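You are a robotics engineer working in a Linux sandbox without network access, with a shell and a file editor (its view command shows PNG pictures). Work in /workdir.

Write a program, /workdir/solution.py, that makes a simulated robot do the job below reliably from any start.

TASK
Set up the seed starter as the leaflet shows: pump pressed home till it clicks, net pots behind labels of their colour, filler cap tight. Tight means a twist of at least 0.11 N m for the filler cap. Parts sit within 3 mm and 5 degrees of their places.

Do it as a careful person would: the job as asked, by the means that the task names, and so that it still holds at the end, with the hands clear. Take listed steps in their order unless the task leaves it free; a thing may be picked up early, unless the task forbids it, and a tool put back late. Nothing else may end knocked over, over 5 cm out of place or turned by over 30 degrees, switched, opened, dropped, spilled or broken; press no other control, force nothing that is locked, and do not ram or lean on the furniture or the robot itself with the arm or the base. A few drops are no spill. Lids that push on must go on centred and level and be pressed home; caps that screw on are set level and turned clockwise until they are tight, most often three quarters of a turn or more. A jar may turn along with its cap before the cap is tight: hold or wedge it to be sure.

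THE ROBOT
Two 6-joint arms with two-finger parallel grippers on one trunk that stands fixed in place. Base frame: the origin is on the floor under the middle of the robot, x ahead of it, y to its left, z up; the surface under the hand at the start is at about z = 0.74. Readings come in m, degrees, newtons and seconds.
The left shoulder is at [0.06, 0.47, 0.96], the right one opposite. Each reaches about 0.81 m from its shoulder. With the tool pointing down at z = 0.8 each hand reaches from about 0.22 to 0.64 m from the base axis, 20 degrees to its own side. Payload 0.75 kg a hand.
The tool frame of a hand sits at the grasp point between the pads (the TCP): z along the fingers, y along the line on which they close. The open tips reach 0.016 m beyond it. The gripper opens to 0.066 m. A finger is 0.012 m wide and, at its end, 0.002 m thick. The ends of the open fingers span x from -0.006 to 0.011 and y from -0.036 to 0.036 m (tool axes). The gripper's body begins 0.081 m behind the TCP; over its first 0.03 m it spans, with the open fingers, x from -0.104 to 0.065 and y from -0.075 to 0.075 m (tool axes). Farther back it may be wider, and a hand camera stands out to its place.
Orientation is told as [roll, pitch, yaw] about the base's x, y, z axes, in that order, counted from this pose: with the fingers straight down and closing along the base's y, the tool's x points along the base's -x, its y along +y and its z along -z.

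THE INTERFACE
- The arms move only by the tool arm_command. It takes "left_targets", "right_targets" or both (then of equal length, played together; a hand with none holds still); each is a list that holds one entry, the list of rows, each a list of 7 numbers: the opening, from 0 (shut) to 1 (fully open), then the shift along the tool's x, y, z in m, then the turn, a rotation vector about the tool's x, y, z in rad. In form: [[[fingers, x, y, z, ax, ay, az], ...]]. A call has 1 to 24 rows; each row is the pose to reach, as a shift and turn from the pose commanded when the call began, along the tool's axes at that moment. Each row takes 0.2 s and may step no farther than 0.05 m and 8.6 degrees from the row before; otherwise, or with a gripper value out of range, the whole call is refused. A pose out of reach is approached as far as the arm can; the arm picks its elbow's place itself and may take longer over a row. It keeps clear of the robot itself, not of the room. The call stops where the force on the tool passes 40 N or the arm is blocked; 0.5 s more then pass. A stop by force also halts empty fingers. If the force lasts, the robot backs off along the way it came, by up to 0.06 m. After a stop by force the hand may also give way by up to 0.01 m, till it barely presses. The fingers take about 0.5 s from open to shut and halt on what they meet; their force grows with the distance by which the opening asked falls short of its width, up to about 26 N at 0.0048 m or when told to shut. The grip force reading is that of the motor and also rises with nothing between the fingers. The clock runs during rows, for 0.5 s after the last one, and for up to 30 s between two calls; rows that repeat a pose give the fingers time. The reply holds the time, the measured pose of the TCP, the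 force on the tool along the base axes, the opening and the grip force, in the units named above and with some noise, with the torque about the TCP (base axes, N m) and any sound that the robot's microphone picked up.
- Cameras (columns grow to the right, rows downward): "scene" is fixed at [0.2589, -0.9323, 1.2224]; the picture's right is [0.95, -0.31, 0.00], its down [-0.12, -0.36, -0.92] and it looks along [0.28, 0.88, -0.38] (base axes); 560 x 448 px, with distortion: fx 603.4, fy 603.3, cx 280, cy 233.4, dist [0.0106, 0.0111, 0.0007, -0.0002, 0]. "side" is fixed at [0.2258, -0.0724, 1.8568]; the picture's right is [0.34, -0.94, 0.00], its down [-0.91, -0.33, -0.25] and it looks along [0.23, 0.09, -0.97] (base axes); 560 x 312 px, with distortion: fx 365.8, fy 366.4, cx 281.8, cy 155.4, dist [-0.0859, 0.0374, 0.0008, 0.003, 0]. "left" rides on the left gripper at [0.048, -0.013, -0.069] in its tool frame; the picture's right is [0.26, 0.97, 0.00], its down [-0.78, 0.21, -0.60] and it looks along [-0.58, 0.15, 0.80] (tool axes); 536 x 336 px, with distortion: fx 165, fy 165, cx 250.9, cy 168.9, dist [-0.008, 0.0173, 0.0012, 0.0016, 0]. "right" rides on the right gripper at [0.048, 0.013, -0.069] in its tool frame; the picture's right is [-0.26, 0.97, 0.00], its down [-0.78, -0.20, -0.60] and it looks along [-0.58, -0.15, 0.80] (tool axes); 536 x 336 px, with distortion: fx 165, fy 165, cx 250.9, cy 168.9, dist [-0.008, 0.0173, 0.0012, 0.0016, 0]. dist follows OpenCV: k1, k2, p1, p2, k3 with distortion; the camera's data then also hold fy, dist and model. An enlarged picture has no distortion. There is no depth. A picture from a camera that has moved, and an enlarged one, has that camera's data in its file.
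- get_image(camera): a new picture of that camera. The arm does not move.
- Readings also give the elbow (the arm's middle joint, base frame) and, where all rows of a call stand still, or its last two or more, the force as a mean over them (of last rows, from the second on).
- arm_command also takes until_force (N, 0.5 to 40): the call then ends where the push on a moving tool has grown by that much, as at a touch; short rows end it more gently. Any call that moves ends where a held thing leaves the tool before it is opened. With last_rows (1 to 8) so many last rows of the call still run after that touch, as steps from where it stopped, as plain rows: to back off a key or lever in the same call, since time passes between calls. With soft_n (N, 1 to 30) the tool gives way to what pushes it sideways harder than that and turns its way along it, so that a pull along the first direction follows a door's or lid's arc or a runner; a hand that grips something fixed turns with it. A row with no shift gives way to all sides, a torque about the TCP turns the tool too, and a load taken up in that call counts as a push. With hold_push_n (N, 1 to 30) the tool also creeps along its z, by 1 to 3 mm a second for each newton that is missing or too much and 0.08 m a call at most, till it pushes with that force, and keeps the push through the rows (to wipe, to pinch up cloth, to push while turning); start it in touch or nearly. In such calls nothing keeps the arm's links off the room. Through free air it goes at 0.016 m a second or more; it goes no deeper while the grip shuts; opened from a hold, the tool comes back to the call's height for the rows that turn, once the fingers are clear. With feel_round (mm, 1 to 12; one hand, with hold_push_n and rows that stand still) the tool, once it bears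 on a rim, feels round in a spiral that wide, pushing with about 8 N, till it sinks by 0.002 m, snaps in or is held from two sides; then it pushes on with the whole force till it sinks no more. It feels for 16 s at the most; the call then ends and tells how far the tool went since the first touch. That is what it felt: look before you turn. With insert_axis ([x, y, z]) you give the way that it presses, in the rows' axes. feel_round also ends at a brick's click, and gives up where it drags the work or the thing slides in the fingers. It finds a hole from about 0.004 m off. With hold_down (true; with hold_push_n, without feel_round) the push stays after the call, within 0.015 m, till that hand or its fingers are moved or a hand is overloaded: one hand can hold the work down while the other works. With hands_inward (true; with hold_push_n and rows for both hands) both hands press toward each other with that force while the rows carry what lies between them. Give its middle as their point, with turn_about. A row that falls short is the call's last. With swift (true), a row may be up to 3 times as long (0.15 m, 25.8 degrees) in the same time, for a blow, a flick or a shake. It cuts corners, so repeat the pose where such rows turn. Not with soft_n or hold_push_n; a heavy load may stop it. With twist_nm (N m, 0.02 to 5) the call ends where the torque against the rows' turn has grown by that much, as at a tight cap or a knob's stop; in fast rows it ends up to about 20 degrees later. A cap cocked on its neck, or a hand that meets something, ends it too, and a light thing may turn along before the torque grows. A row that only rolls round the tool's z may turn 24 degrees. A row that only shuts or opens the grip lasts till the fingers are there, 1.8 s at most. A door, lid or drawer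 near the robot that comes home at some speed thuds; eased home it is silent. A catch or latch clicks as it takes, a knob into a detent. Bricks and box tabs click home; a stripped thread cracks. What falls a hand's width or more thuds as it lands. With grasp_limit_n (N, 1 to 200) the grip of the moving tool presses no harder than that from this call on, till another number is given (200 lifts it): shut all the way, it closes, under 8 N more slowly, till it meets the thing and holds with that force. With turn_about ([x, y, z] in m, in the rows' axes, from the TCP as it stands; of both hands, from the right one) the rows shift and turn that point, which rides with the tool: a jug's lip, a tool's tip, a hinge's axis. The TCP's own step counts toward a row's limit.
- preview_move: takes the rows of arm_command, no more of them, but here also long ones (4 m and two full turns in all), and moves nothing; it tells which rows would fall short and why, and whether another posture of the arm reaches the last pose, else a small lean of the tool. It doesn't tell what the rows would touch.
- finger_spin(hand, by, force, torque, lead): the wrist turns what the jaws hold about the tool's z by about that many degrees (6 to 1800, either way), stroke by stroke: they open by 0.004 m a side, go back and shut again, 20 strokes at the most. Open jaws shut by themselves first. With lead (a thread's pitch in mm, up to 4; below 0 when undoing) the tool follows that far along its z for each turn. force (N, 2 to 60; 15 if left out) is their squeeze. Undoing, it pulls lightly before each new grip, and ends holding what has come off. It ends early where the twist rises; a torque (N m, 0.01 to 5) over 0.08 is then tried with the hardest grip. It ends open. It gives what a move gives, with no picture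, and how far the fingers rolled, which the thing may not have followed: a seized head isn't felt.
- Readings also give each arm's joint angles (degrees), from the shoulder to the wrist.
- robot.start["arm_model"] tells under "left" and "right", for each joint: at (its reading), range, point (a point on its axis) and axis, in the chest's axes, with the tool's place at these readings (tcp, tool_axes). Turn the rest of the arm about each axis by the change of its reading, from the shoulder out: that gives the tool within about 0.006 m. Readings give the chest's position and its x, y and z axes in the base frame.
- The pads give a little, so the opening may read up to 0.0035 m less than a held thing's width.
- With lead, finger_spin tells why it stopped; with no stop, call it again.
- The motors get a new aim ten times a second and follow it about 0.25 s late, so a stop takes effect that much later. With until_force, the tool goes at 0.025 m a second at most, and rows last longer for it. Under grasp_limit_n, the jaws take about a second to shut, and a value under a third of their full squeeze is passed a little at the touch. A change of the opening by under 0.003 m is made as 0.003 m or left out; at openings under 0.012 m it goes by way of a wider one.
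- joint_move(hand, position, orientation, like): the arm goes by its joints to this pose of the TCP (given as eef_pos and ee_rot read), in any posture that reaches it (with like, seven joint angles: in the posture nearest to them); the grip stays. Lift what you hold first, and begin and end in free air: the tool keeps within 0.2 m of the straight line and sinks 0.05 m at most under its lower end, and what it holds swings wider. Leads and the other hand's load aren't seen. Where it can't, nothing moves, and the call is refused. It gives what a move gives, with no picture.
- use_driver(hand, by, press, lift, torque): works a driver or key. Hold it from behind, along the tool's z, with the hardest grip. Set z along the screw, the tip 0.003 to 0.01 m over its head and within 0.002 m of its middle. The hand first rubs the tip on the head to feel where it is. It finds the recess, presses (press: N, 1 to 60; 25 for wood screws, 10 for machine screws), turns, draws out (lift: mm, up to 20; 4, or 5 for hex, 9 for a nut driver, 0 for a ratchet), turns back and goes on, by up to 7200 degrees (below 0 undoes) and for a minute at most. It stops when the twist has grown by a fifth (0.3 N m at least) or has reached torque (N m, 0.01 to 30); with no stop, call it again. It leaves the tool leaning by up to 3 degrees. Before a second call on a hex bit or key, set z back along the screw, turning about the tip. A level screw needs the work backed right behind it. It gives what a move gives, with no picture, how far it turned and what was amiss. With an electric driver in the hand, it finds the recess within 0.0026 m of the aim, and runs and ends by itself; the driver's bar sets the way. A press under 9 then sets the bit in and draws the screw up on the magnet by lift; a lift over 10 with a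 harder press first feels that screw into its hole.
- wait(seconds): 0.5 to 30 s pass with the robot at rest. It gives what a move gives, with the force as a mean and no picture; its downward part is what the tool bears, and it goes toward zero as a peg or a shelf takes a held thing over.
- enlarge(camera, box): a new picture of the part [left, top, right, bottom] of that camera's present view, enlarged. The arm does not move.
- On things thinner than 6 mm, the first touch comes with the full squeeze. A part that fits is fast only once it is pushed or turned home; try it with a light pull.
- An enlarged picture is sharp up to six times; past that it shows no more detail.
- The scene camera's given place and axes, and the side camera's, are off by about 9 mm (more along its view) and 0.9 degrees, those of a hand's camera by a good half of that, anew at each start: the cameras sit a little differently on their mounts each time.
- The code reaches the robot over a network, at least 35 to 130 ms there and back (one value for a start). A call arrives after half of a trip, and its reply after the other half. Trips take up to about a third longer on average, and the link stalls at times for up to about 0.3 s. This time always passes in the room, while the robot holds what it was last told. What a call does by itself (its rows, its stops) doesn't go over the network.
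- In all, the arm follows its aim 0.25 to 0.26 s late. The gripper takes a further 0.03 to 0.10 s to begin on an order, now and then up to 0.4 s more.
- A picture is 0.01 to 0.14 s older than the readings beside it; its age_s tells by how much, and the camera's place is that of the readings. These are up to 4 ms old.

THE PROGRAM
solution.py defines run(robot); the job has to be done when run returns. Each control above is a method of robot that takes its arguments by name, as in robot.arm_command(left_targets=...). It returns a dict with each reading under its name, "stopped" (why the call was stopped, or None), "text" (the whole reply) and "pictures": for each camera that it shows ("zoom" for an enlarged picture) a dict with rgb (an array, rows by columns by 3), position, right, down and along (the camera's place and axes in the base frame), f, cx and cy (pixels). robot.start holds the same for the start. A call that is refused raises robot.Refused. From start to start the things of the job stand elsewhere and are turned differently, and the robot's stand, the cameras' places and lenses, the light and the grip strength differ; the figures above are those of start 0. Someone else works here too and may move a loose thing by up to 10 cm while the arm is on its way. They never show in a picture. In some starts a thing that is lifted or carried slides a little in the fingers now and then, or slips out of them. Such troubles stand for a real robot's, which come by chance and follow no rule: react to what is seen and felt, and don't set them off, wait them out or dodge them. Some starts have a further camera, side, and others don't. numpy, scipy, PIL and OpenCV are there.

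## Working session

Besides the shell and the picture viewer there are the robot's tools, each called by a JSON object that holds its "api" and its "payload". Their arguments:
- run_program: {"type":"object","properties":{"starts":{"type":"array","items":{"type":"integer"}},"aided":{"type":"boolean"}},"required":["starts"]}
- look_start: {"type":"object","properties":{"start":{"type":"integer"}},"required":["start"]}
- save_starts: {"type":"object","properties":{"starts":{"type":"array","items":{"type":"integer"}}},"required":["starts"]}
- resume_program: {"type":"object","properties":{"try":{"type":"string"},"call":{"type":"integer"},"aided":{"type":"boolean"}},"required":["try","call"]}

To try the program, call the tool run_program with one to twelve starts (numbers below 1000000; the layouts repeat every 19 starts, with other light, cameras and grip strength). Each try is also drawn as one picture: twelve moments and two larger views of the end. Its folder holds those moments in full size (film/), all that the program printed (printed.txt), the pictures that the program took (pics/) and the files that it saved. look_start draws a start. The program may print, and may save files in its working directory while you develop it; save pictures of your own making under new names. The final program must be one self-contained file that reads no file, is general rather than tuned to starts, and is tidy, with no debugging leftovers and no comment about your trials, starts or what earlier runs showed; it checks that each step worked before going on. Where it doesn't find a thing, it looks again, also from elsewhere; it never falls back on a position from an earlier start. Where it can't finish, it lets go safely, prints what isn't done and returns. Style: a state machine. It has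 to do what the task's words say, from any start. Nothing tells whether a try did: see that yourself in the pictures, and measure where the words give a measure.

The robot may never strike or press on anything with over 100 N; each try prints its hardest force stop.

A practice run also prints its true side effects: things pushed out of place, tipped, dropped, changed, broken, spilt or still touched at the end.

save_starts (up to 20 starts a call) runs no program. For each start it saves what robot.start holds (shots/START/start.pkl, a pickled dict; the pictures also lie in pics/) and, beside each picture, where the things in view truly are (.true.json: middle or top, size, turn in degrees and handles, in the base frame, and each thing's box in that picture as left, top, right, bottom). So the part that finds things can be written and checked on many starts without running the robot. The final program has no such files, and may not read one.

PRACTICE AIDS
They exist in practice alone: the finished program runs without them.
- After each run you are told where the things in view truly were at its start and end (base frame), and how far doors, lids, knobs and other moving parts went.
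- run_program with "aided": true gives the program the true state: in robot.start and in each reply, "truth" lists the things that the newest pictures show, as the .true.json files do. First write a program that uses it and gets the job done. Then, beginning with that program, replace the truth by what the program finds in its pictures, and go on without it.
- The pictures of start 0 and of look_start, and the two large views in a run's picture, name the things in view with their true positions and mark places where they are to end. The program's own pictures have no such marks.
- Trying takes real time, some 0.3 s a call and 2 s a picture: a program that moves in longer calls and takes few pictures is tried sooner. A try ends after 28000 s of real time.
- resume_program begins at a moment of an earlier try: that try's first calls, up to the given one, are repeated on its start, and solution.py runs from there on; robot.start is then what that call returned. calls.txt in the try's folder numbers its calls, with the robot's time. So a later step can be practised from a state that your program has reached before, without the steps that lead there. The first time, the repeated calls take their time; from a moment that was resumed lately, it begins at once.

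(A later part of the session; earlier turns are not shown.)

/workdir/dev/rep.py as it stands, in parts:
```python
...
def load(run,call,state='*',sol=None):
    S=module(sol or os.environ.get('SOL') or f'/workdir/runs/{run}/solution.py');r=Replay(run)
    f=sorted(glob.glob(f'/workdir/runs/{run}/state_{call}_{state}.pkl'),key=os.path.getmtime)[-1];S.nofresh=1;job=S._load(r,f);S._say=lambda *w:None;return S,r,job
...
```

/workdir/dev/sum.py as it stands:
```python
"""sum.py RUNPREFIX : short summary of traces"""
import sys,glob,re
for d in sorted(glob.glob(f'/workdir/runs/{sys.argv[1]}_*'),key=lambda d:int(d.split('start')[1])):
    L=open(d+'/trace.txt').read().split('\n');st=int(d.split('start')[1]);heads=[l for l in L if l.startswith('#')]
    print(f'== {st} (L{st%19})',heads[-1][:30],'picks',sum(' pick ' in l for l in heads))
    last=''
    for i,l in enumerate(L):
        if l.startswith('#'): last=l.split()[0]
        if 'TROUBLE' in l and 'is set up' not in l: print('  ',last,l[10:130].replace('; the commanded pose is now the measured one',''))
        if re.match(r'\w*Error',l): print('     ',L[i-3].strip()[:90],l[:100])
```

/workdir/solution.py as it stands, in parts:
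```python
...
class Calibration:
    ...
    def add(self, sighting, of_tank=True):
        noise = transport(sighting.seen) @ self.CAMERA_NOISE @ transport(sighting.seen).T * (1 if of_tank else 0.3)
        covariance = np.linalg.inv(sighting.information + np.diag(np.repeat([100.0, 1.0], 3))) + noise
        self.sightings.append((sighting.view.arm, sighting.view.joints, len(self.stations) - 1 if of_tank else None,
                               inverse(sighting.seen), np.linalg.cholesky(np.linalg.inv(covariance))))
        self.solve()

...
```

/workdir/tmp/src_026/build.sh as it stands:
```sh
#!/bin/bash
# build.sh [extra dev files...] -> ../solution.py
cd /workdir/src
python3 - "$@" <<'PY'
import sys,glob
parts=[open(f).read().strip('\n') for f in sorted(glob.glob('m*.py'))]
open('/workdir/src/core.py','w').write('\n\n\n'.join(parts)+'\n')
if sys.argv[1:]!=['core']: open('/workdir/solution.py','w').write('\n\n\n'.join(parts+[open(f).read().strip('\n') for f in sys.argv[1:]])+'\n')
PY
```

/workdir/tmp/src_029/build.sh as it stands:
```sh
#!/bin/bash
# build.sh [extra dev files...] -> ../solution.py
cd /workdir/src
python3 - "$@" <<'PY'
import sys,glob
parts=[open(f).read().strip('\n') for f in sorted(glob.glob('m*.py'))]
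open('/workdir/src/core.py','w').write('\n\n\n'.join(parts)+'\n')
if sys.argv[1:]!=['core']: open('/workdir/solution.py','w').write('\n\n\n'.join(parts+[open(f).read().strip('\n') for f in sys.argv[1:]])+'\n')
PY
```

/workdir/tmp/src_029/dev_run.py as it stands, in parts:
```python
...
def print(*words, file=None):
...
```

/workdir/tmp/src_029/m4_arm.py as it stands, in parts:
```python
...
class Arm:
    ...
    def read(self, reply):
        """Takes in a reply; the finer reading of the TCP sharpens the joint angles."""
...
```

{"api": "run_program", "payload": {"starts": [190,191,194,195,196,197,200,204], "aided": true}}

```text
start 190: the program ran to its end; ended at 1480 s after 990 calls; force stops 0; side effects: none; picture: runs/029_start190/film.png
truly, at the start (base frame, m): seed starter tank middle [0.577, -0.04, 0.791], turned -90.0 degrees; grow deck middle [0.44, -0.04, 0.756], turned -90.0 degrees; green net pot middle [0.51, 0.215, 0.77], turned -90.0 degrees; peat cone middle [0.66, 0.12, 0.772], turned -111.0 degrees; sprouting dome middle [0.255, -0.226, 0.759], turned -157.0 degrees; purple net pot middle [0.498, 0.295, 0.77], turned -123.0 degrees; peat cone middle [0.456, 0.362, 0.764], turned 35.0 degrees; sprouting dome middle [0.297, -0.129, 0.759], turned -33.0 degrees; orange net pot middle [0.504, 0.156, 0.77], turned -5.0 degrees; peat cone middle [0.585, 0.327, 0.772], turned 133.0 degrees; sprouting dome middle [0.468, -0.262, 0.767], turned -84.0 degrees; lamp post middle [0.525, -0.22, 0.819], turned -90.0 degrees; lamp hood middle [0.589, -0.38, 0.759], turned 72.0 degrees; water pump middle [0.435, 0.135, 0.771], turned -90.0 degrees; filler cap middle [0.435, 0.225, 0.756], turned -90.0 degrees; green potting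 mat middle [0.545, -0.04, 0.751], turned -90.0 degrees
truly, at the end (base frame, m): seed starter tank middle [0.287, 0.004, 0.783], turned -88.0 degrees; grow deck middle [0.265, 0.003, 0.804], turned 92.0 degrees; green net pot middle [0.263, 0.067, 0.803], turned 168.0 degrees; peat cone middle [0.265, 0.003, 0.808], turned 174.0 degrees; sprouting dome middle [0.263, 0.067, 0.832], turned 107.0 degrees; purple net pot middle [0.265, 0.003, 0.803], turned -169.0 degrees; peat cone middle [0.263, 0.067, 0.808], turned 94.0 degrees; sprouting dome middle [0.267, -0.061, 0.832], turned 27.0 degrees; orange net pot middle [0.267, -0.061, 0.803], turned -47.0 degrees; peat cone middle [0.267, -0.06, 0.808], turned 69.0 degrees; sprouting dome middle [0.265, 0.003, 0.832], turned -54.0 degrees; lamp post middle [0.328, 0.005, 0.873], turned -88.0 degrees; lamp hood middle [0.285, 0.003, 0.929], turned -88.0 degrees; water pump middle [0.266, -0.029, 0.771], turned -121.0 degrees; filler cap middle [0.322, 0.093, 0.81], turned 106.0 degrees

start 191: the program ran to its end; ended at 1409 s after 922 calls; force stops 0; side effects: none; picture: runs/029_start191/film.png
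truly, at the start (base frame, m): seed starter tank middle [0.576, 0.053, 0.791], turned -90.0 degrees; grow deck middle [0.439, 0.054, 0.756], turned -90.0 degrees; green net pot middle [0.522, 0.302, 0.77], turned -153.0 degrees; peat cone middle [0.561, 0.248, 0.772], turned -89.0 degrees; sprouting dome middle [0.257, 0.025, 0.759], turned -117.0 degrees; purple net pot middle [0.51, 0.384, 0.77], turned -90.0 degrees; peat cone middle [0.635, 0.326, 0.772], turned -122.0 degrees; sprouting dome middle [0.469, -0.139, 0.767], turned -63.0 degrees; orange net pot middle [0.509, 0.234, 0.77], turned -90.0 degrees; peat cone middle [0.668, 0.406, 0.772], turned -166.0 degrees; sprouting dome middle [0.447, -0.242, 0.767], turned -171.0 degrees; lamp post middle [0.523, -0.126, 0.819], turned -90.0 degrees; lamp hood middle [0.577, -0.321, 0.759], turned -85.0 degrees; water pump middle [0.434, 0.229, 0.771], turned -90.0 degrees; filler cap middle [0.435, 0.319, 0.756], turned -90.0 degrees; green potting mat middle [0.544, 0.053, 0.751], turned -90.0 degrees
truly, at the end (base frame, m): seed starter tank middle [0.297, -0.006, 0.783], turned -91.0 degrees; grow deck middle [0.275, -0.006, 0.804], turned 89.0 degrees; green net pot middle [0.276, 0.057, 0.803], turned -75.0 degrees; peat cone middle [0.275, 0.057, 0.808], turned 99.0 degrees; sprouting dome middle [0.275, -0.007, 0.832], turned 15.0 degrees; purple net pot middle [0.275, -0.007, 0.803], turned -151.0 degrees; peat cone middle [0.274, -0.008, 0.808], turned 133.0 degrees; sprouting dome middle [0.276, 0.057, 0.832], turned 58.0 degrees; orange net pot middle [0.274, -0.071, 0.803], turned 163.0 degrees; peat cone middle [0.273, -0.072, 0.808], turned 102.0 degrees; sprouting dome middle [0.274,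 -0.07, 0.832], turned -71.0 degrees; lamp post middle [0.339, -0.007, 0.873], turned -91.0 degrees; lamp hood middle [0.295, -0.006, 0.929], turned -91.0 degrees; water pump middle [0.275, -0.038, 0.771], turned 96.0 degrees; filler cap middle [0.336, 0.081, 0.81], turned 119.0 degrees

start 194: the program ran to its end; ended at 1391 s after 961 calls; force stops 0; side effects: none; picture: runs/029_start194/film.png
truly, at the start (base frame, m): seed starter tank middle [0.573, 0.012, 0.791], turned -90.0 degrees; grow deck middle [0.436, 0.013, 0.756], turned -90.0 degrees; green net pot middle [0.507, 0.267, 0.77], turned -90.0 degrees; peat cone middle [0.686, 0.225, 0.772], turned 92.0 degrees; sprouting dome middle [0.304, 0.037, 0.759], turned 78.0 degrees; purple net pot middle [0.502, 0.378, 0.77], turned -127.0 degrees; peat cone middle [0.622, 0.368, 0.772], turned -170.0 degrees; sprouting dome middle [0.411, -0.219, 0.767], turned -92.0 degrees; orange net pot middle [0.507, 0.192, 0.77], turned -90.0 degrees; peat cone middle [0.623, 0.317, 0.772], turned 21.0 degrees; sprouting dome middle [0.435, -0.358, 0.767], turned -100.0 degrees; lamp post middle [0.52, -0.168, 0.819], turned -90.0 degrees; lamp hood middle [0.601, -0.362, 0.759], turned -52.0 degrees; water pump middle [0.432, 0.188, 0.771], turned -90.0 degrees; filler cap middle [0.412, 0.294, 0.756], turned -108.0 degrees; green potting mat middle [0.541, 0.012, 0.751], turned -90.0 degrees
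truly, at the end (base frame, m): seed starter tank middle [0.309, -0.005, 0.783], turned -90.0 degrees; grow deck middle [0.286, -0.006, 0.804], turned 90.0 degrees; green net pot middle [0.287, 0.059, 0.803], turned 180.0 degrees; peat cone middle [0.284, -0.004, 0.808], turned -34.0 degrees; sprouting dome middle [0.285, -0.006, 0.832], turned -179.0 degrees; purple net pot middle [0.285, -0.005, 0.803], turned 129.0 degrees; peat cone middle [0.285, -0.069, 0.808], turned 128.0 degrees; sprouting dome middle [0.287, 0.06, 0.832], turned -135.0 degrees; orange net pot middle [0.286, -0.07, 0.803], turned 164.0 degrees; peat cone middle [0.286, 0.06, 0.808], turned -75.0 degrees; sprouting dome middle [0.286, -0.07, 0.832], turned -24.0 degrees; lamp post middle [0.35, -0.005, 0.873], turned -90.0 degrees; lamp hood middle [0.307, -0.005, 0.929], turned -90.0 degrees; water pump middle [0.287, -0.037, 0.771], turned 101.0 degrees; filler cap middle [0.347, 0.083, 0.81], turned 94.0 degrees

start 195: the program ran to its end; ended at 1367 s after 950 calls; force stops 0; side effects: none; picture: runs/029_start195/film.png
truly, at the start (base frame, m): seed starter tank middle [0.577, -0.04, 0.791], turned -90.0 degrees; grow deck middle [0.344, -0.03, 0.754], turned -177.0 degrees; green net pot middle [0.51, 0.215, 0.77], turned -90.0 degrees; peat cone middle [0.631, 0.18, 0.772], turned 85.0 degrees; sprouting dome middle [0.413, -0.17, 0.767], turned -41.0 degrees; purple net pot middle [0.51, 0.29, 0.77], turned -90.0 degrees; peat cone middle [0.661, 0.277, 0.772], turned 174.0 degrees; sprouting dome middle [0.311, -0.334, 0.759], turned 89.0 degrees; orange net pot middle [0.51, 0.14, 0.77], turned -90.0 degrees; peat cone middle [0.551, 0.388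, 0.752], turned 173.0 degrees; sprouting dome middle [0.428, -0.33, 0.767], turned 37.0 degrees; lamp post middle [0.525, -0.22, 0.819], turned -90.0 degrees; lamp hood middle [0.596, -0.35, 0.759], turned -177.0 degrees; water pump middle [0.435, 0.135, 0.771], turned -90.0 degrees; filler cap middle [0.435, 0.225, 0.756], turned -90.0 degrees; green potting mat middle [0.545, -0.04, 0.751], turned -90.0 degrees
truly, at the end (base frame, m): seed starter tank middle [0.307, 0.002, 0.783], turned -89.0 degrees; grow deck middle [0.285, 0.002, 0.804], turned -89.0 degrees; green net pot middle [0.283, 0.065, 0.803], turned 175.0 degrees; peat cone middle [0.284, 0.065, 0.808], turned -18.0 degrees; sprouting dome middle [0.283, 0.065, 0.832], turned 166.0 degrees; purple net pot middle [0.285, 0.001, 0.803], turned 121.0 degrees; peat cone middle [0.284, 0.0, 0.808], turned 72.0 degrees; sprouting dome middle [0.285, 0.001, 0.832], turned -1.0 degrees; orange net pot middle [0.287, -0.063, 0.803], turned -133.0 degrees; peat cone middle [0.287, -0.063, 0.808], turned -62.0 degrees; sprouting dome middle [0.286, -0.063, 0.832], turned 126.0 degrees; lamp post middle [0.349, 0.003, 0.873], turned -89.0 degrees; lamp hood middle [0.305, 0.002, 0.929], turned -89.0 degrees; water pump middle [0.286, -0.031, 0.771], turned 76.0 degrees; filler cap middle [0.344, 0.09, 0.81], turned 76.0 degrees

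start 196: the program ran to its end; ended at 1632 s after 1067 calls; force stops 0; side effects: none; picture: runs/029_start196/film.png
truly, at the start (base frame, m): seed starter tank middle [0.577, 0.06, 0.791], turned -90.0 degrees; grow deck middle [0.44, 0.06, 0.756], turned -90.0 degrees; green net pot middle [0.51, 0.315, 0.77], turned -90.0 degrees; peat cone middle [0.688, 0.247, 0.772], turned -161.0 degrees; sprouting dome middle [0.332, 0.008, 0.759], turned 4.0 degrees; purple net pot middle [0.51, 0.39, 0.77], turned -90.0 degrees; peat cone middle [0.619, 0.301, 0.772], turned 80.0 degrees; sprouting dome middle [0.44, -0.2, 0.767], turned -90.0 degrees; orange net pot middle [0.51, 0.24, 0.77], turned -90.0 degrees; peat cone middle [0.65, 0.428, 0.772], turned 87.0 degrees; sprouting dome middle [0.24, -0.045, 0.759], turned 87.0 degrees; lamp post middle [0.525, -0.12, 0.819], turned -90.0 degrees; lamp hood middle [0.418, -0.357, 0.757], turned -144.0 degrees; water pump middle [0.443, 0.262, 0.763], turned 131.0 degrees; filler cap middle [0.435, 0.325, 0.756], turned -90.0 degrees; green potting mat middle [0.545, 0.06, 0.751], turned -90.0 degrees
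truly, at the end (base frame, m): seed starter tank middle [0.305, 0.007, 0.783], turned -89.0 degrees; grow deck middle [0.282, 0.007, 0.804], turned 91.0 degrees; green net pot middle [0.281, 0.071, 0.803], turned 15.0 degrees; peat cone middle [0.282, 0.008, 0.808], turned 84.0 degrees; sprouting dome middle [0.284, -0.056, 0.832], turned 4.0 degrees; purple net pot middle [0.282, 0.008, 0.803], turned -145.0 degrees; peat cone middle [0.282, 0.071, 0.808], turned -52.0 degrees; sprouting dome middle [0.281, 0.07, 0.832], turned 46.0 degrees; orange net pot middle [0.284, -0.057, 0.803], turned 166.0 degrees; peat cone middle [0.283, -0.058, 0.808], turned 19.0 degrees; sprouting dome middle [0.282, 0.007, 0.832], turned 147.0 degrees; lamp post middle [0.346, 0.008, 0.873], turned -89.0 degrees; lamp hood middle [0.302, 0.007, 0.929], turned -89.0 degrees; water pump middle [0.283, -0.025, 0.771], turned 121.0 degrees; filler cap middle [0.34, 0.096, 0.81], turned 90.0 degrees

start 197: the program ran to its end; ended at 1684 s after 1123 calls; force stops 0; side effects: none; picture: runs/029_start197/film.png
truly, at the start (base frame, m): seed starter tank middle [0.579, -0.013, 0.791], turned 174.0 degrees; grow deck middle [0.346, -0.041, 0.753], turned -52.0 degrees; green net pot middle [0.51, 0.215, 0.77], turned -90.0 degrees; peat cone middle [0.673, -0.157, 0.772], turned 52.0 degrees; sprouting dome middle [0.304, -0.194, 0.759], turned 62.0 degrees; purple net pot middle [0.51, 0.29, 0.77], turned -90.0 degrees; peat cone middle [0.624, 0.196, 0.772], turned 156.0 degrees; sprouting dome middle [0.303, -0.291, 0.759], turned -36.0 degrees; orange net pot middle [0.506, 0.152, 0.77], turned -60.0 degrees; peat cone middle [0.606, 0.381, 0.752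], turned -5.0 degrees; sprouting dome middle [0.302, -0.398, 0.759], turned -4.0 degrees; lamp post middle [0.525, -0.22, 0.819], turned -90.0 degrees; lamp hood middle [0.617, -0.398, 0.759], turned -59.0 degrees; water pump middle [0.435, 0.135, 0.771], turned -90.0 degrees; filler cap middle [0.435, 0.225, 0.756], turned -90.0 degrees; green potting mat middle [0.545, -0.04, 0.751], turned -90.0 degrees
truly, at the end (base frame, m): seed starter tank middle [0.307, -0.008, 0.783], turned 99.0 degrees; grow deck middle [0.329, -0.004, 0.804], turned -82.0 degrees; green net pot middle [0.339, -0.067, 0.803], turned -50.0 degrees; peat cone middle [0.339, -0.067, 0.808], turned 137.0 degrees; sprouting dome middle [0.338, -0.067, 0.832], turned 38.0 degrees; purple net pot middle [0.329, -0.004, 0.803], turned -116.0 degrees; peat cone middle [0.328, -0.003, 0.808], turned 70.0 degrees; sprouting dome middle [0.329, -0.003, 0.832], turned -143.0 degrees; orange net pot middle [0.32, 0.06, 0.803], turned 9.0 degrees; peat cone middle [0.32, 0.061, 0.808], turned 87.0 degrees; sprouting dome middle [0.32, 0.06, 0.832], turned -97.0 degrees; lamp post middle [0.266, -0.014, 0.873], turned -81.0 degrees; lamp hood middle [0.31, -0.008, 0.929], turned 99.0 degrees; water pump middle [0.324, 0.027, 0.771], turned -107.0 degrees; filler cap middle [0.283, -0.1, 0.81], turned -164.0 degrees

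start 200: the program ran to its end; ended at 1500 s after 1032 calls; force stops 0; side effects: none; picture: runs/029_start200/film.png
truly, at the start (base frame, m): seed starter tank middle [0.577, 0.01, 0.791], turned -90.0 degrees; grow deck middle [0.381, 0.041, 0.755], turned 111.0 degrees; green net pot middle [0.51, 0.265, 0.77], turned -90.0 degrees; peat cone middle [0.601, 0.227, 0.772], turned -178.0 degrees; sprouting dome middle [0.355, -0.142, 0.759], turned 168.0 degrees; purple net pot middle [0.51, 0.34, 0.77], turned -90.0 degrees; peat cone middle [0.581, 0.374, 0.772], turned -14.0 degrees; sprouting dome middle [0.452, -0.111, 0.767], turned -170.0 degrees; orange net pot middle [0.521, 0.199, 0.77], turned 145.0 degrees; peat cone middle [0.728, 0.281, 0.752], turned 79.0 degrees; sprouting dome middle [0.277, -0.274, 0.759], turned 122.0 degrees; lamp post middle [0.525, -0.17, 0.819], turned -90.0 degrees; lamp hood middle [0.582, -0.335, 0.759], turned 177.0 degrees; water pump middle [0.455, 0.187, 0.763], turned 68.0 degrees; filler cap middle [0.435, 0.275, 0.756], turned -90.0 degrees; green potting mat middle [0.545, 0.01, 0.751], turned -90.0 degrees
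truly, at the end (base frame, m): seed starter tank middle [0.319, 0.008, 0.783], turned -88.0 degrees; grow deck middle [0.297, 0.008, 0.804], turned 92.0 degrees; green net pot middle [0.295, 0.072, 0.803], turned -43.0 degrees; peat cone middle [0.294, 0.072, 0.808], turned -112.0 degrees; sprouting dome middle [0.297, 0.007, 0.832], turned -118.0 degrees; purple net pot middle [0.297, 0.007, 0.803], turned -167.0 degrees; peat cone middle [0.297, 0.006, 0.808], turned 152.0 degrees; sprouting dome middle [0.299, -0.058, 0.832], turned -21.0 degrees; orange net pot middle [0.298, -0.057, 0.803], turned 60.0 degrees; peat cone middle [0.299, -0.057, 0.808], turned -85.0 degrees; sprouting dome middle [0.295, 0.072, 0.832], turned -4.0 degrees; lamp post middle [0.361, 0.009, 0.873], turned -88.0 degrees; lamp hood middle [0.317, 0.008, 0.929], turned -88.0 degrees; water pump middle [0.298, -0.025, 0.771], turned -77.0 degrees; filler cap middle [0.355, 0.097, 0.81], turned 107.0 degrees

start 204: the program ran to its end; ended at 1459 s after 962 calls; force stops 0; side effects: none; picture: runs/029_start204/film.png
truly, at the start (base frame, m): seed starter tank middle [0.554, 0.039, 0.791], turned 158.0 degrees; grow deck middle [0.326, 0.154, 0.748], turned -93.0 degrees; green net pot middle [0.574, 0.268, 0.77], turned 57.0 degrees; peat cone middle [0.579, -0.105, 0.772], turned 11.0 degrees; sprouting dome middle [0.504, -0.118, 0.767], turned 22.0 degrees; purple net pot middle [0.56, 0.34, 0.77], turned -90.0 degrees; peat cone middle [0.596, 0.412, 0.764], turned -149.0 degrees; sprouting dome middle [0.373, -0.329, 0.759], turned -77.0 degrees; orange net pot middle [0.56, 0.19, 0.77], turned -90.0 degrees; peat cone middle [0.679, 0.366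, 0.772], turned 141.0 degrees; sprouting dome middle [0.272, -0.156, 0.759], turned -129.0 degrees; lamp post middle [0.575, -0.17, 0.819], turned -90.0 degrees; lamp hood middle [0.534, -0.325, 0.759], turned 96.0 degrees; water pump middle [0.485, 0.185, 0.771], turned -90.0 degrees; filler cap middle [0.485, 0.275, 0.756], turned -90.0 degrees; green potting mat middle [0.595, 0.01, 0.751], turned -90.0 degrees
truly, at the end (base frame, m): seed starter tank middle [0.312, 0.019, 0.783], turned 89.0 degrees; grow deck middle [0.333, 0.018, 0.804], turned -91.0 degrees; green net pot middle [0.332, -0.046, 0.803], turned 46.0 degrees; peat cone middle [0.332, -0.047, 0.808], turned 163.0 degrees; sprouting dome middle [0.333, 0.017, 0.832], turned 102.0 degrees; purple net pot middle [0.333, 0.017, 0.803], turned -91.0 degrees; peat cone middle [0.333, 0.016, 0.808], turned -8.0 degrees; sprouting dome middle [0.332, 0.081, 0.832], turned 90.0 degrees; orange net pot middle [0.333, 0.081, 0.803], turned 178.0 degrees; peat cone middle [0.332, 0.082, 0.808], turned 18.0 degrees; sprouting dome middle [0.332, -0.045, 0.832], turned 79.0 degrees; lamp post middle [0.27, 0.02, 0.873], turned -91.0 degrees; lamp hood middle [0.314, 0.018, 0.929], turned 89.0 degrees; water pump middle [0.334, 0.05, 0.771], turned -106.0 degrees; filler cap middle [0.272, -0.068, 0.81], turned -94.0 degrees
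```

```bash
cd /workdir; python3 dev/sum.py 029 | cut -c1-200 | head -70; cd dev; ./L drift.py 029
```

```text
== 190 (L0) #988 t1469 clear_hands lamp ho picks 17
   #397 check: the peat cone does not sit well
   #827 (late recover test)
   #878 find_tank: the tank was not found
== 191 (L1) #920 t1399 clear_hands lamp ho picks 16
   #757 (late recover test)
   #809 find_tank: the tank was not found
== 194 (L4) #959 t1379 clear_hands lamp ho picks 17
   #799 (late recover test)
   #849 find_tank: the tank was not found
== 195 (L5) #948 t1356 clear_hands lamp ho picks 16
   #788 (late recover test)
   #837 find_tank: the tank was not found
== 196 (L6) #1065 t1620 clear_hands lamp h picks 19
   #119 pick: the dome is not where it was
   #903 (late recover test)
   #952 find_tank: the tank was not found
== 197 (L7) #1121 t1674 clear_hands lamp h picks 18
   #336 pick: the peat cone is not where it was
   #957 (late recover test)
   #1008 find_tank: the tank was not found
== 200 (L10) #1030 t1489 clear_hands lamp h picks 19
   #869 (late recover test)
   #920 find_tank: the tank was not found
== 204 (L14) #960 t1449 clear_hands lamp ho picks 15
   #804 (late recover test)
   #853 find_tank: the tank was not found
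029_start190 cone-1 1.2>0.3 cone0 3.4>0.2 cone1 1.3>0.8 dome-1 0.8>0.3 dome0 0.2>0.2 dome1 0.4>0.4
029_start191 cone-1 0.4>1.8 cone0 0.4>2.6 cone1 0.4>2.6 dome-1 1.4>1.4 dome0 0.4>1.4 dome1 1.4>0.4
029_start194 cone-1 0.0>1.4 cone0 1.0>3.2 cone1 1.4>2.0 dome-1 1.4>1.0 dome0 1.0>2.2 dome1 1.4>1.4
029_start195 cone-1 1.2>0.6 cone0 2.1>1.9 cone1 1.0>1.1 dome-1 1.1>1.1 dome0 0.6>0.6 dome1 0.6>0.6
029_start196 cone-1 0.4>0.4 cone0 0.4>1.7 cone1 2.0>1.3 dome-1 1.8>1.1 dome0 1.1>1.1 dome1 1.0>1.4
029_start197 cone-1 0.8>0.8 cone0 1.8>1.7 cone1 0.4>2.7 dome-1 0.8>1.1 dome0 0.9>1.6 dome1 0.4>1.9
029_start200 cone-1 1.1>1.1 cone0 0.8>1.2 cone1 1.7>0.4 dome-1 1.8>0.8 dome0 0.8>0.2 dome1 0.4>1.3
029_start204 cone-1 2.0>1.8 cone0 1.6>2.8 cone1 0.4>3.2 dome-1 1.8>1.0 dome0 0.4>1.9 dome1 1.3>3.5
```

```bash
cd /workdir/dev; cat > drift2.py <<'E'
"""mean growth of the cones' and domes' offset from their places, per stage"""
import pickle,sys,numpy as np,glob,collections
tot=collections.defaultdict(list)
for d in sorted(sum([glob.glob('/workdir/runs/'+a+'*') for a in sys.argv[1:]],[])):
    L=pickle.load(open(d+'/log.pkl','rb'));H=collections.defaultdict(lambda:collections.defaultdict(list));order=[]
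    for i,c in enumerate(L['calls']):
        T=c[2].get('truth') or []
        pots=[t for t in T if 'net pot' in t['name'] and abs(t['centre'][2]-.803)<.0011]
        note=c[3] or ''
        stage=note.split()[0]+' '+note.split()[-1] if note else ''
        for t in T:
            if t['name']=='peat cone' and abs(t['centre'][2]-.808)<.0011:
                for p in pots:
                    e=(np.array(t['centre'][:2])-p['centre'][:2])*1e3
                    if np.hypot(*e)<6:
                        if not order or order[-1][0]!=stage: order.append((stage,i))
                        H[p['name']][order[-1]].append(e)
    for name,h in H.items():
        last=None
        for key in order:
            if key in h:
                m=np.mean(h[key],0)
                if last is not None: tot[key[0]].append(np.hypot(*(m-last)))
                last=m
        tot['END'].append(np.hypot(*last))
for k,v in tot.items(): print('%-22s n%3d mean %.2f  >1.4: %d'%(k,len(v),np.mean(v),sum(np.array(v)>1.4)))
print(np.sort(tot['END']).round(1))
E
./L drift2.py 029 028 027
```

```text
check cone             n150 mean 0.00  >1.4: 0
pick cone              n 84 mean 0.01  >1.4: 0
secure cone            n 80 mean 0.14  >1.4: 5
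survey_table cone      n  1 mean 0.00  >1.4: 0
find_tank cone         n  1 mean 0.00  >1.4: 0
find_parts cone        n  1 mean 0.00  >1.4: 0
carry cone             n 79 mean 0.00  >1.4: 0
fit cone               n 75 mean 0.00  >1.4: 0
pick dome              n213 mean 0.00  >1.4: 0
carry dome             n213 mean 0.01  >1.4: 0
fit dome               n213 mean 0.16  >1.4: 0
secure dome            n211 mean 0.35  >1.4: 2
check dome             n211 mean 0.00  >1.4: 0
pick cap               n 85 mean 0.00  >1.4: 0
carry cap              n 82 mean 0.00  >1.4: 0
fit cap                n 67 mean 0.06  >1.4: 1
secure cap             n 67 mean 0.40  >1.4: 0
check cap              n 67 mean 0.31  >1.4: 0
pick post              n 67 mean 0.00  >1.4: 0
carry post             n 76 mean 0.00  >1.4: 0
fit post               n 76 mean 0.03  >1.4: 0
secure post            n 67 mean 0.00  >1.4: 0
check post             n 67 mean 0.00  >1.4: 0
pick hood              n 86 mean 0.00  >1.4: 0
carry hood             n 94 mean 0.00  >1.4: 0
fit hood               n 67 mean 0.00  >1.4: 0
secure hood            n 67 mean 0.00  >1.4: 0
check hood             n 67 mean 0.00  >1.4: 0
inspect hood           n103 mean 0.00  >1.4: 0
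clear_hands hood       n 49 mean 0.00  >1.4: 0
END                    n 69 mean 0.96  >1.4: 24
put_down cone          n  4 mean 0.00  >1.4: 0
retry post             n  3 mean 0.41  >1.4: 0
recover post           n  6 mean 0.30  >1.4: 0
survey_table post      n168 mean 0.00  >1.4: 0
find_tank post         n168 mean 0.00  >1.4: 0
put_down hood          n 15 mean 0.00  >1.4: 0
survey_table hood      n 64 mean 0.00  >1.4: 0
find_tank hood         n 61 mean 0.00  >1.4: 0
put_down cap           n 15 mean 0.00  >1.4: 0
survey_table cap       n  3 mean 0.00  >1.4: 0
find_tank cap          n  3 mean 0.00  >1.4: 0
inspect post           n 48 mean 0.00  >1.4: 0
recover hood           n 15 mean 0.00  >1.4: 0
clear_hands post       n 15 mean 0.00  >1.4: 0
find_parts post        n  3 mean 0.00  >1.4: 0
pull_tank pull_tank    n  3 mean 0.00  >1.4: 0
survey_table survey_table n 12 mean 0.00  >1.4: 0
find_tank find_tank    n 12 mean 0.00  >1.4: 0
find_parts find_parts  n  3 mean 0.00  >1.4: 0
search search          n  3 mean 0.00  >1.4: 0
clear_hands clear_hands n  3 mean 0.00  >1.4: 0
[0.  0.  0.  0.  0.  0.  0.  0.  0.  0.  0.  0.  0.  0.  1.  1.  1.  1.
 1.  1.  1.  1.  1.  1.  1.  1.  1.  1.  1.  1.  1.  1.  1.  1.  1.  1.
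 1.  1.  1.  1.  1.  1.  1.  1.  1.  1.4 1.4 1.4 1.4 1.4 1.4 1.4 1.4 1.4
 1.4 1.4 1.4 1.4 1.4 1.4 1.4 1.4 1.4 1.4 1.4 1.4 1.4 2.  2.2]
```

```bash
cd /workdir; src/build.sh; python3 - <<'E'
import ast,re,collections
src=open('solution.py').read();t=ast.parse(src)
print(len(src.split('\n')),'lines; longest',sorted([(len(l),i+1) for i,l in enumerate(src.split('\n'))])[-25:])
words=collections.Counter(re.findall(r'[A-Za-z_][A-Za-z_0-9]*',src))
defs=set()
for n in ast.walk(t):
    if isinstance(n,(ast.FunctionDef,ast.ClassDef)): defs.add(n.name)
    if isinstance(n,ast.Name) and isinstance(n.ctx,ast.Store): defs.add(n.id)
    if isinstance(n,ast.Attribute) and isinstance(n.ctx,ast.Store): defs.add(n.attr)
    if isinstance(n,ast.alias): defs.add((n.asname or n.name).split('.')[0])
print('once:',[d for d in defs if words[d]<2])
for f in ast.walk(t):
    if isinstance(f,ast.FunctionDef):
        st={n.id for n in ast.walk(f) if isinstance(n,ast.Name) and isinstance(n.ctx,ast.Store)}|{a.arg for a in f.args.args}
        ld={n.id for n in ast.walk(f) if isinstance(n,ast.Name) and isinstance(n.ctx,ast.Load)}
        if st-ld-{'_','self'}: print(f.name,st-ld-{'_','self'})
loads={n.attr for n in ast.walk(t) if isinstance(n,ast.Attribute) and isinstance(n.ctx,ast.Load)}
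print('attrs never read',{n.attr for n in ast.walk(t) if isinstance(n,ast.Attribute) and isinstance(n.ctx,ast.Store)}-loads)
E
cat src/m0_head.py src/m4_arm.py
```

```text
2558 lines; longest [(119, 1374), (119, 1470), (119, 1596), (119, 2024), (120, 1757), (121, 1332), (121, 1807), (121, 2546), (122, 1655), (122, 2034), (122, 2441), (123, 405), (123, 1098), (123, 1579), (123, 1627), (124, 378), (124, 825), (124, 1274), (124, 1600), (124, 1664), (124, 1714), (124, 2316), (124, 2471), (125, 2381), (126, 494)]
once: ['residuals', '__post_init__']
attrs never read {'residuals'}
"""Sets up the seed starter in the order of its leaflet.

The program surveys the table with the hand cameras, calibrates both arms on the tank and
draws the tank to where both hands reach it from above. Then it puts in the pump, deck,
net pots, peat cones, domes, filler cap, lamp post and hood. Each step is a state of the
machine in Job; a part counts as fitted only when a picture shows it in its place.

Lengths are in metres and angles in radians; shapes and grips are given in millimetres.
"""
from dataclasses import dataclass, field, replace
from functools import cached_property, partial
from itertools import chain, islice, permutations

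import cv2
import numpy as np
from scipy.spatial import ConvexHull
from scipy.spatial.transform import Rotation

MM = 0.001
DEG = np.pi / 180
X, Y, Z = 0, 1, 2
UP = np.array([0.0, 0.0, 1.0])
TABLE_TOP = 0.74
MAT_TOP = 0.748


class Trouble(Exception):
    """A step did not work; the state machine surveys the table anew and retries."""


class Misfit(Trouble):
    """A part did not go into its place as it should, though everything is where it is believed to be."""
# ------------------------------------------------------------------------------ the arms

LINKS = [(Z, (0, 0, 0)), (Y, (0, 0, 0)), (Y, (0.05955, 0, 0.3)), (Z, (0, 0, 0.3)), (Y, (0, 0, 0)), (Z, (0, 0, 0))]
UPPER_ARM, UPPER_ARM_BEND, FOREARM, WRIST_TO_TCP = np.hypot(0.05955, 0.3), np.arctan2(0.05955, 0.3), 0.3, 0.1997
LINK_MASSES = [(1, 0.8, (0.02, 0, 0.2)), (2, 0.75, (0, 0, 0.17)), (4, 0.15, (0, 0, 0.04)), (5, 0.65, (-0.005, 0, 0.1))]
JOINTS_LOW = np.array([-110, -60, 29, -115, 14, -171]) * DEG
JOINTS_HIGH = np.array([110, 67, 155, 115, 122, 171]) * DEG
TOOL_DOWN = about(Y, np.pi)
TCP_TO_TIPS = shift(np.array([3.2, 0, 16.3]) * MM)
WIDE_OPEN = 66 * MM
# How far each joint gives per N m, and the half width of its friction band, bare and per N m.
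GIVE = np.array([0.62, 0.16, 0.2, 0.83, 0.68, 2.5]) * DEG
FRICTION = np.array([0.26, 0.28, 0.1, 0.1, 0.1, 0.3]) * DEG
FRICTION_PER_LOAD = np.array([0.03, 0.058, 0.085, 0.1, 0.05, 0.0]) * DEG
ROW_SHIFT, ROW_TURN, ROWS_PER_CALL = 0.045, 8.2 * DEG, 21


def link_frames(joints):
    """The frames of the six joints and of the TCP, from the shoulder."""
    frames = [np.eye(4)]
    for index, (axis, offset) in enumerate(LINKS):
        frames.append(frames[-1] @ shift(offset) @ about(axis, joints[..., index]))
    return frames[1:] + [frames[-1] @ shift(UP * WRIST_TO_TCP)]


def joints_for(tcp):
    """The joint angles that put the TCP at a pose from the shoulder, with elbow up and wrist bent down."""
    wrist = tcp[..., :3, 3] - WRIST_TO_TCP * tcp[..., :3, Z]
    reach = length(wrist)
    slope = np.arctan2(length(wrist[..., :2]), wrist[..., Z])
    upper, fore = (np.arccos(np.clip((near ** 2 + reach ** 2 - far ** 2) / (2 * near * reach), -1, 1))
                   for near, far in ((UPPER_ARM, FOREARM), (FOREARM, UPPER_ARM)))
    waist = np.arctan2(wrist[..., Y], wrist[..., X])
    hand = about(Y, -slope - fore) @ about(Z, -waist) @ tcp
    return np.stack([waist, slope - upper - UPPER_ARM_BEND, upper + fore + UPPER_ARM_BEND,
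                     np.arctan2(hand[..., 1, 2], hand[..., 0, 2]), lean_of(hand),
                     np.arctan2(hand[..., 2, 1], -hand[..., 2, 0])], -1)


def strain(joints):
    """A cost that grows toward the ends of the joints' ranges and is infinite beyond them."""
    room = np.minimum(joints - JOINTS_LOW, JOINTS_HIGH - joints)
    cost = 3 * np.exp(-np.maximum(room, 0) / (np.array([8, 5, 9, 20, 9, 12]) * DEG)).sum(-1)
    return np.where((room > 0).all(-1), cost, np.inf)


def jacobian(joints, offset=TCP_TO_TIPS):
    """How a point of the hand shifts and turns, in base axes, per joint."""
    frames = link_frames(joints)
    point = (frames[-1] @ offset)[..., :3, 3]
    axes = [frame[..., :3, axis] for frame, (axis, _) in zip(frames, LINKS)]
    return np.stack([np.concatenate([np.cross(axis, point - frame[..., :3, 3]), axis], -1)
                     for axis, frame in zip(axes, frames)], -1)


def weight_torques(joints):
    frames = link_frames(joints)
    torques = np.zeros(joints.shape)
    for link, mass, centre in LINK_MASSES:
        place = apply(frames[link], np.array(centre))
        for index in range(1, link + 1):
            moment = np.cross(place - frames[index][..., :3, 3], -9.81 * mass * UP)
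            torques[..., index] += (moment * frames[index][..., :3, LINKS[index][0]]).sum(-1)
    return torques


class Arm:
    """One arm: its calibrated kinematics, and commands that allow for its give and friction.

    Poses of the hand are those of the point between the fingertips. `errors` holds what the
    calibration finds: six joint offsets, the camera's misplacement and the shoulder's.
    """

    def __init__(self, robot, side):
        self.robot, self.side = robot, side
        self.signs = np.array([-1, 1, 1, -1, 1, -1]) if side == "left" else np.ones(6)
        self.shoulder = shift(np.add(robot.start["chest position"], robot.start["arm_model"][side]["point"][1]))
        self.errors, self.colour_cast = np.zeros(15), np.zeros(2)
        self.opening = WIDE_OPEN
        self.held, self.grasp = None, None
        self.bias, self.sounds = np.zeros(6), ""
        self.read(robot.start)
        picture = robot.start["pictures"][side]
        self.nominal_mount = inverse(self.hand()) @ camera_pose(picture)
        self.lens = np.array(picture["rgb"].shape[1::-1]), picture["f"], np.array([picture["cx"], picture["cy"]])
        self.lose_aim()

    def read(self, reply):
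        """Takes in a reply; the finer reading of the TCP sharpens the joint angles."""
        self.reply, self.restless = reply, True
        self.sounds += str(reply.get("heard", ""))
        self.width = reply[self.side + "_gripper_width"]
        joints = np.delete(reply[self.side + "_joint angles"], 2) * DEG * self.signs
        roll, pitch, yaw = np.array(reply[self.side + "_ee_rot"]) * DEG
        self.tcp = (shift(reply[self.side + "_eef_pos"]) @ about(Z, yaw) @ about(Y, pitch) @ about(X, roll)
                    @ TOOL_DOWN)
        weights = np.repeat([6.0, 0.85], 3)
        slopes = jacobian(joints, np.eye(4)) * weights[:, None]
        miss = pose_change(self.shoulder @ link_frames(joints)[-1], self.tcp) * weights
        self.joints = joints + np.linalg.solve(slopes.T @ slopes + np.eye(6), slopes.T @ miss)
        if self.held:
            self.held.pose = self.hand() @ self.hold

    @property
    def hold(self):
        """The pose, in the hand's frame, of the part that it holds."""
        return inverse(self.grasp.pose)

    def base(self, errors=None):
        return shift((self.errors if errors is None else errors)[..., 12:]) @ self.shoulder

    def hand(self, joints=None, errors=None):
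        joints = self.joints if joints is None else joints
        errors = self.errors if errors is None else errors
        return self.base(errors) @ link_frames(joints + errors[..., :6])[-1] @ TCP_TO_TIPS

    def forearm(self, joints=None):
        return self.base() @ link_frames(self.joints if joints is None else joints)[2]

    def mount(self, errors=None):
        return self.nominal_mount @ rigid((self.errors if errors is None else errors)[..., 6:12])

    def camera(self, joints=None):
        return self.hand(joints) @ self.mount()

    def solve(self, hand):
        return joints_for(inverse(self.base()) @ hand @ inverse(TCP_TO_TIPS)) - self.errors[:6]

    def lead(self, joints, way, push=np.zeros(6)):
        """How far the command must lead joints that move that way, for the hand to exert a push."""
        weight = 9.81 * self.held.kind.mass if self.held else 0.0
        effort = np.einsum("...i,...ij->...j", push + np.r_[weight * UP, 0, 0, 0], jacobian(joints))
        effort -= weight_torques(joints)
        return GIVE * effort + way * (FRICTION + FRICTION_PER_LOAD * np.abs(effort))

    def lose_aim(self):
        """After a stop the robot's commanded pose is known only roughly."""
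        self.aim, self.aim_known = self.tcp, False

    def regain_aim(self):
        """A joint move on the spot makes the commanded pose known again; only in free air."""
        if self.aim_known:
            return
        aim = self.shoulder @ link_frames(self.joints + self.lead(self.joints, 0))[-1]
        angles = Rotation.from_matrix((aim @ TOOL_DOWN)[:3, :3]).as_euler("xyz", degrees=True)
        try:
            self.read(self.robot.joint_move(hand=self.side, position=aim[:3, 3].tolist(), orientation=angles.tolist(),
                                            like=list(self.reply[self.side + "_joint angles"])))
        except self.robot.Refused:
            return
        self.aim, self.aim_known, self.bias = aim, not self.reply["stopped"], np.zeros(6)

    def send(self, aims, **options):
        """Plays commanded TCP poses, one per row, and tells why the robot stopped early, if it did."""
        rows = []
        for aim in aims:
            last = rows[-1] if rows else self.aim
            step = motion_of(inverse(last) @ aim)
            parts = int(max(length(step[:3]) / ROW_SHIFT, length(step[3:]) / ROW_TURN)) + 1
            rows += [last @ rigid(step * (part + 1) / parts) for part in range(parts)]
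        for first in range(0, len(rows), ROWS_PER_CALL):
            call = np.array(rows[first:first + ROWS_PER_CALL])
            targets = [[self.opening / WIDE_OPEN, *row] for row in motion_of(inverse(self.aim) @ call).tolist()]
            self.read(self.robot.arm_command(**{self.side + "_targets": [targets]}, **options))
            self.aim = call[-1]
            if self.reply["stopped"]:
                self.lose_aim()
                return self.reply["stopped"]
        return None

    def follow(self, path, push=np.zeros(6), rest=0, **options):
        """Moves through joint angles, one set per row, and rests for some rows at the last."""
        path = np.atleast_2d(path)
        way = np.clip(np.diff(np.vstack([self.joints, path]), axis=0) * min(len(path), 4) / (0.15 * DEG), -1, 1)
        aims = self.shoulder @ link_frames(path + self.bias + self.lead(path, way, push))[-1]
        return self.send([*aims] + [aims[-1]] * rest, **options)

    def line(self, hand, step):
        """Joint angles along the straight way to a pose of the hand, no more than a step apart."""
        start = self.hand()
        change = motion_of(inverse(start) @ hand)
        rows = int(max(length(change[:3]) / step, length(change[3:]) / ROW_TURN / 0.9)) + 1
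        return self.solve(start @ rigid(np.arange(1, rows + 1)[:, None] / rows * change))

    def go(self, hand, step=0.02, **options):
        return self.follow(self.line(hand, step), **options)

    def settle(self, hand, within=0.8 * MM, point=np.zeros(3), tries=4):
        """Corrects the pose in free air until a point of the hand lies that near its place."""
        target = self.solve(hand)
        for _ in range(tries):
            miss = apply(hand, point) - apply(self.hand(), point)
            if length(miss * [1, 1, 0.6]) < within and np.abs(target - self.joints).max() < 1.2 * DEG:
                break
            self.bias = np.clip(self.bias + 0.5 * (target - self.joints), -DEG, DEG)
            if self.follow(target):
                break

    def relax(self):
        """Brings the command to where the hand is, so that it does not spring when the fingers open."""
        self.bias = np.zeros(6)
        self.follow(self.joints)

    def grip(self, opening, squeeze=None):
        self.opening = float(np.clip(opening, 0, WIDE_OPEN))
        self.send([self.aim], **({"grasp_limit_n": squeeze} if squeeze else {}))

    @property
    def twist(self):
        """The torque with which the hand turns clockwise about the vertical, friction included."""
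        return self.reply[self.side + "_ft_torque"][Z]

    def heard(self, sound):
        return sound in self.sounds

    def pause(self, seconds=0.5):
        self.read(self.robot.wait(seconds=seconds))
        self.restless = False


def pose_change(start, end):
    """The shift and turn from one pose to another, in base axes."""
    return np.concatenate([end[..., :3, 3] - start[..., :3, 3], motion_of(end @ inverse(start))[..., 3:]], -1)


def camera_pose(picture):
    left, _, right = np.linalg.svd(np.c_[picture["right"], picture["down"], picture["along"]])
    pose = shift(picture["position"])
    pose[:3, :3] = left @ right
    return pose
```

```bash
cd /workdir; awk 'length>120{print FILENAME":"FNR":"$0}' src/m*.py; grep -n "residuals" src/*.py dev/*.py | head -5
```

```text
src/m3_kinds.py:105:        grips += [replace(grip, pose=turn @ grip.pose) for grip in grips_across(Y, 25.6, (0, 0, 0), (32, 45, 58), 0.0, 7.0)]
src/m3_kinds.py:132:    grips = (grips_across(Y, 40, (0, 0, 36.5), SIDEWAYS[:3], 1.0) + grips_across(Y, 40, (0, 0, 38), SIDEWAYS[:8], 1.0, 0.7)
src/m3_kinds.py:221:    return [Slot(kind, shift(np.r_[place, height] * MM), *np.multiply(heights, MM)) for kind, place, height, *heights in rows]
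src/m5_world.py:93:        return sum(miss.kind is kind and length(miss.centre - centre) < 10 * MM and lean_of(inverse(pose) @ miss.pose) < 0.5
src/m7_fitting.py:39:        self.occluders = [(other.kind.mesh, inverse(other.pose) @ view.pose) for other in occluders if other not in riders]
src/m8_finding.py:37:        return [CELLS[labels == label] for label in np.flatnonzero(np.bincount(labels.ravel()) * CELL ** 2 > area) if label]
src/m8_finding.py:95:            turns = [length(pose_change(other, pose)[3:]) for other in finalists if abs(other[Z, Z] - pose[Z, Z]) < 0.15]
src/m9_planning.py:103:        ways = [ways[source[hold]] + [(source[hold], hold), (berth, hold)] for berth, hold in enumerate(carried.argmin(1))]
src/m9_planning.py:124:            costs = np.where((clear > 10 * MM) & world.rests_level(kind, poses, 6 * MM), 5 * np.exp(-clear / 0.015), np.inf)
src/m9_planning.py:151:    for bend, aside, begin, span in grid([0, -0.03, 0.03, -0.06, 0.06], [0, -0.015, 0.015], [0.1, 0.25, 0.45], [0.3, 0.5]):
src/m9_planning.py:179:                    cost = first + costs[:count].mean() + grip.cost + 15 * (1 - count / len(way)) + 4 * (count < len(way))
src/ma_looking.py:5:SURVEY_POINTS = [(0.28, 0.36), (0.41, 0.36), (0.54, 0.36), (0.67, 0.36), (0.67, 0.1), (0.54, 0.1), (0.41, 0.1), (0.28, 0.1)]
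src/ma_looking.py:55:    rivals = [sight(world, view, thing, spread(pose, apply(pose, thing.kind.mesh.centre), 4 * MM, 2 * MM, 3 * DEG, 3 * DEG),
src/ma_looking.py:148:        hidden = [thing.kind.mesh.hides(apply(inverse(thing.pose), view.pose[:3, 3]), apply(inverse(thing.pose), points))
src/mb_handling.py:211:    """Turns the cap that sits on the neck, stroke by stroke, until it resists well beyond the twist that is asked for."""
src/mc_job.py:257:        self.part = min(loose, key=lambda thing: length(thing.centre - goal) * (not self.world.holder(thing)), default=None)
src/mc_job.py:322:        if not np.isfinite(access_cost(self.world, arm, self.part, move.berth, arm.grasp, move.pose[None] @ arm.grasp.pose)):
src/mc_job.py:382:            views += look_around(self.world, apply(self.seat(), part.kind.mesh.centre), more, 0.1 + part.kind.mesh.radius)
src/mc_job.py:412:            sighting = sight(self.world, view, part, spread(home, centre, 2.5 * MM, 3 * MM, 3 * DEG, 3 * DEG), 5 * MM, home)
src/mc_job.py:487:        self.move = plan_move(self.world, arm.held, [Berth(arm.held.pose)] + free_berths(self.world, arm.held, toll=0.0))
src/core.py:1222:        self.residuals = length(misses[0])
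src/m7_fitting.py:163:        self.residuals = length(misses[0])
dev/u2.py:15:    print(st,np.array(ms),cal.residuals.round(1),C.pose_change(true_tank(st),cal.tank)[[0,1,5]]*[1e3,1e3,57.3],round(time.time()-t,1))
```

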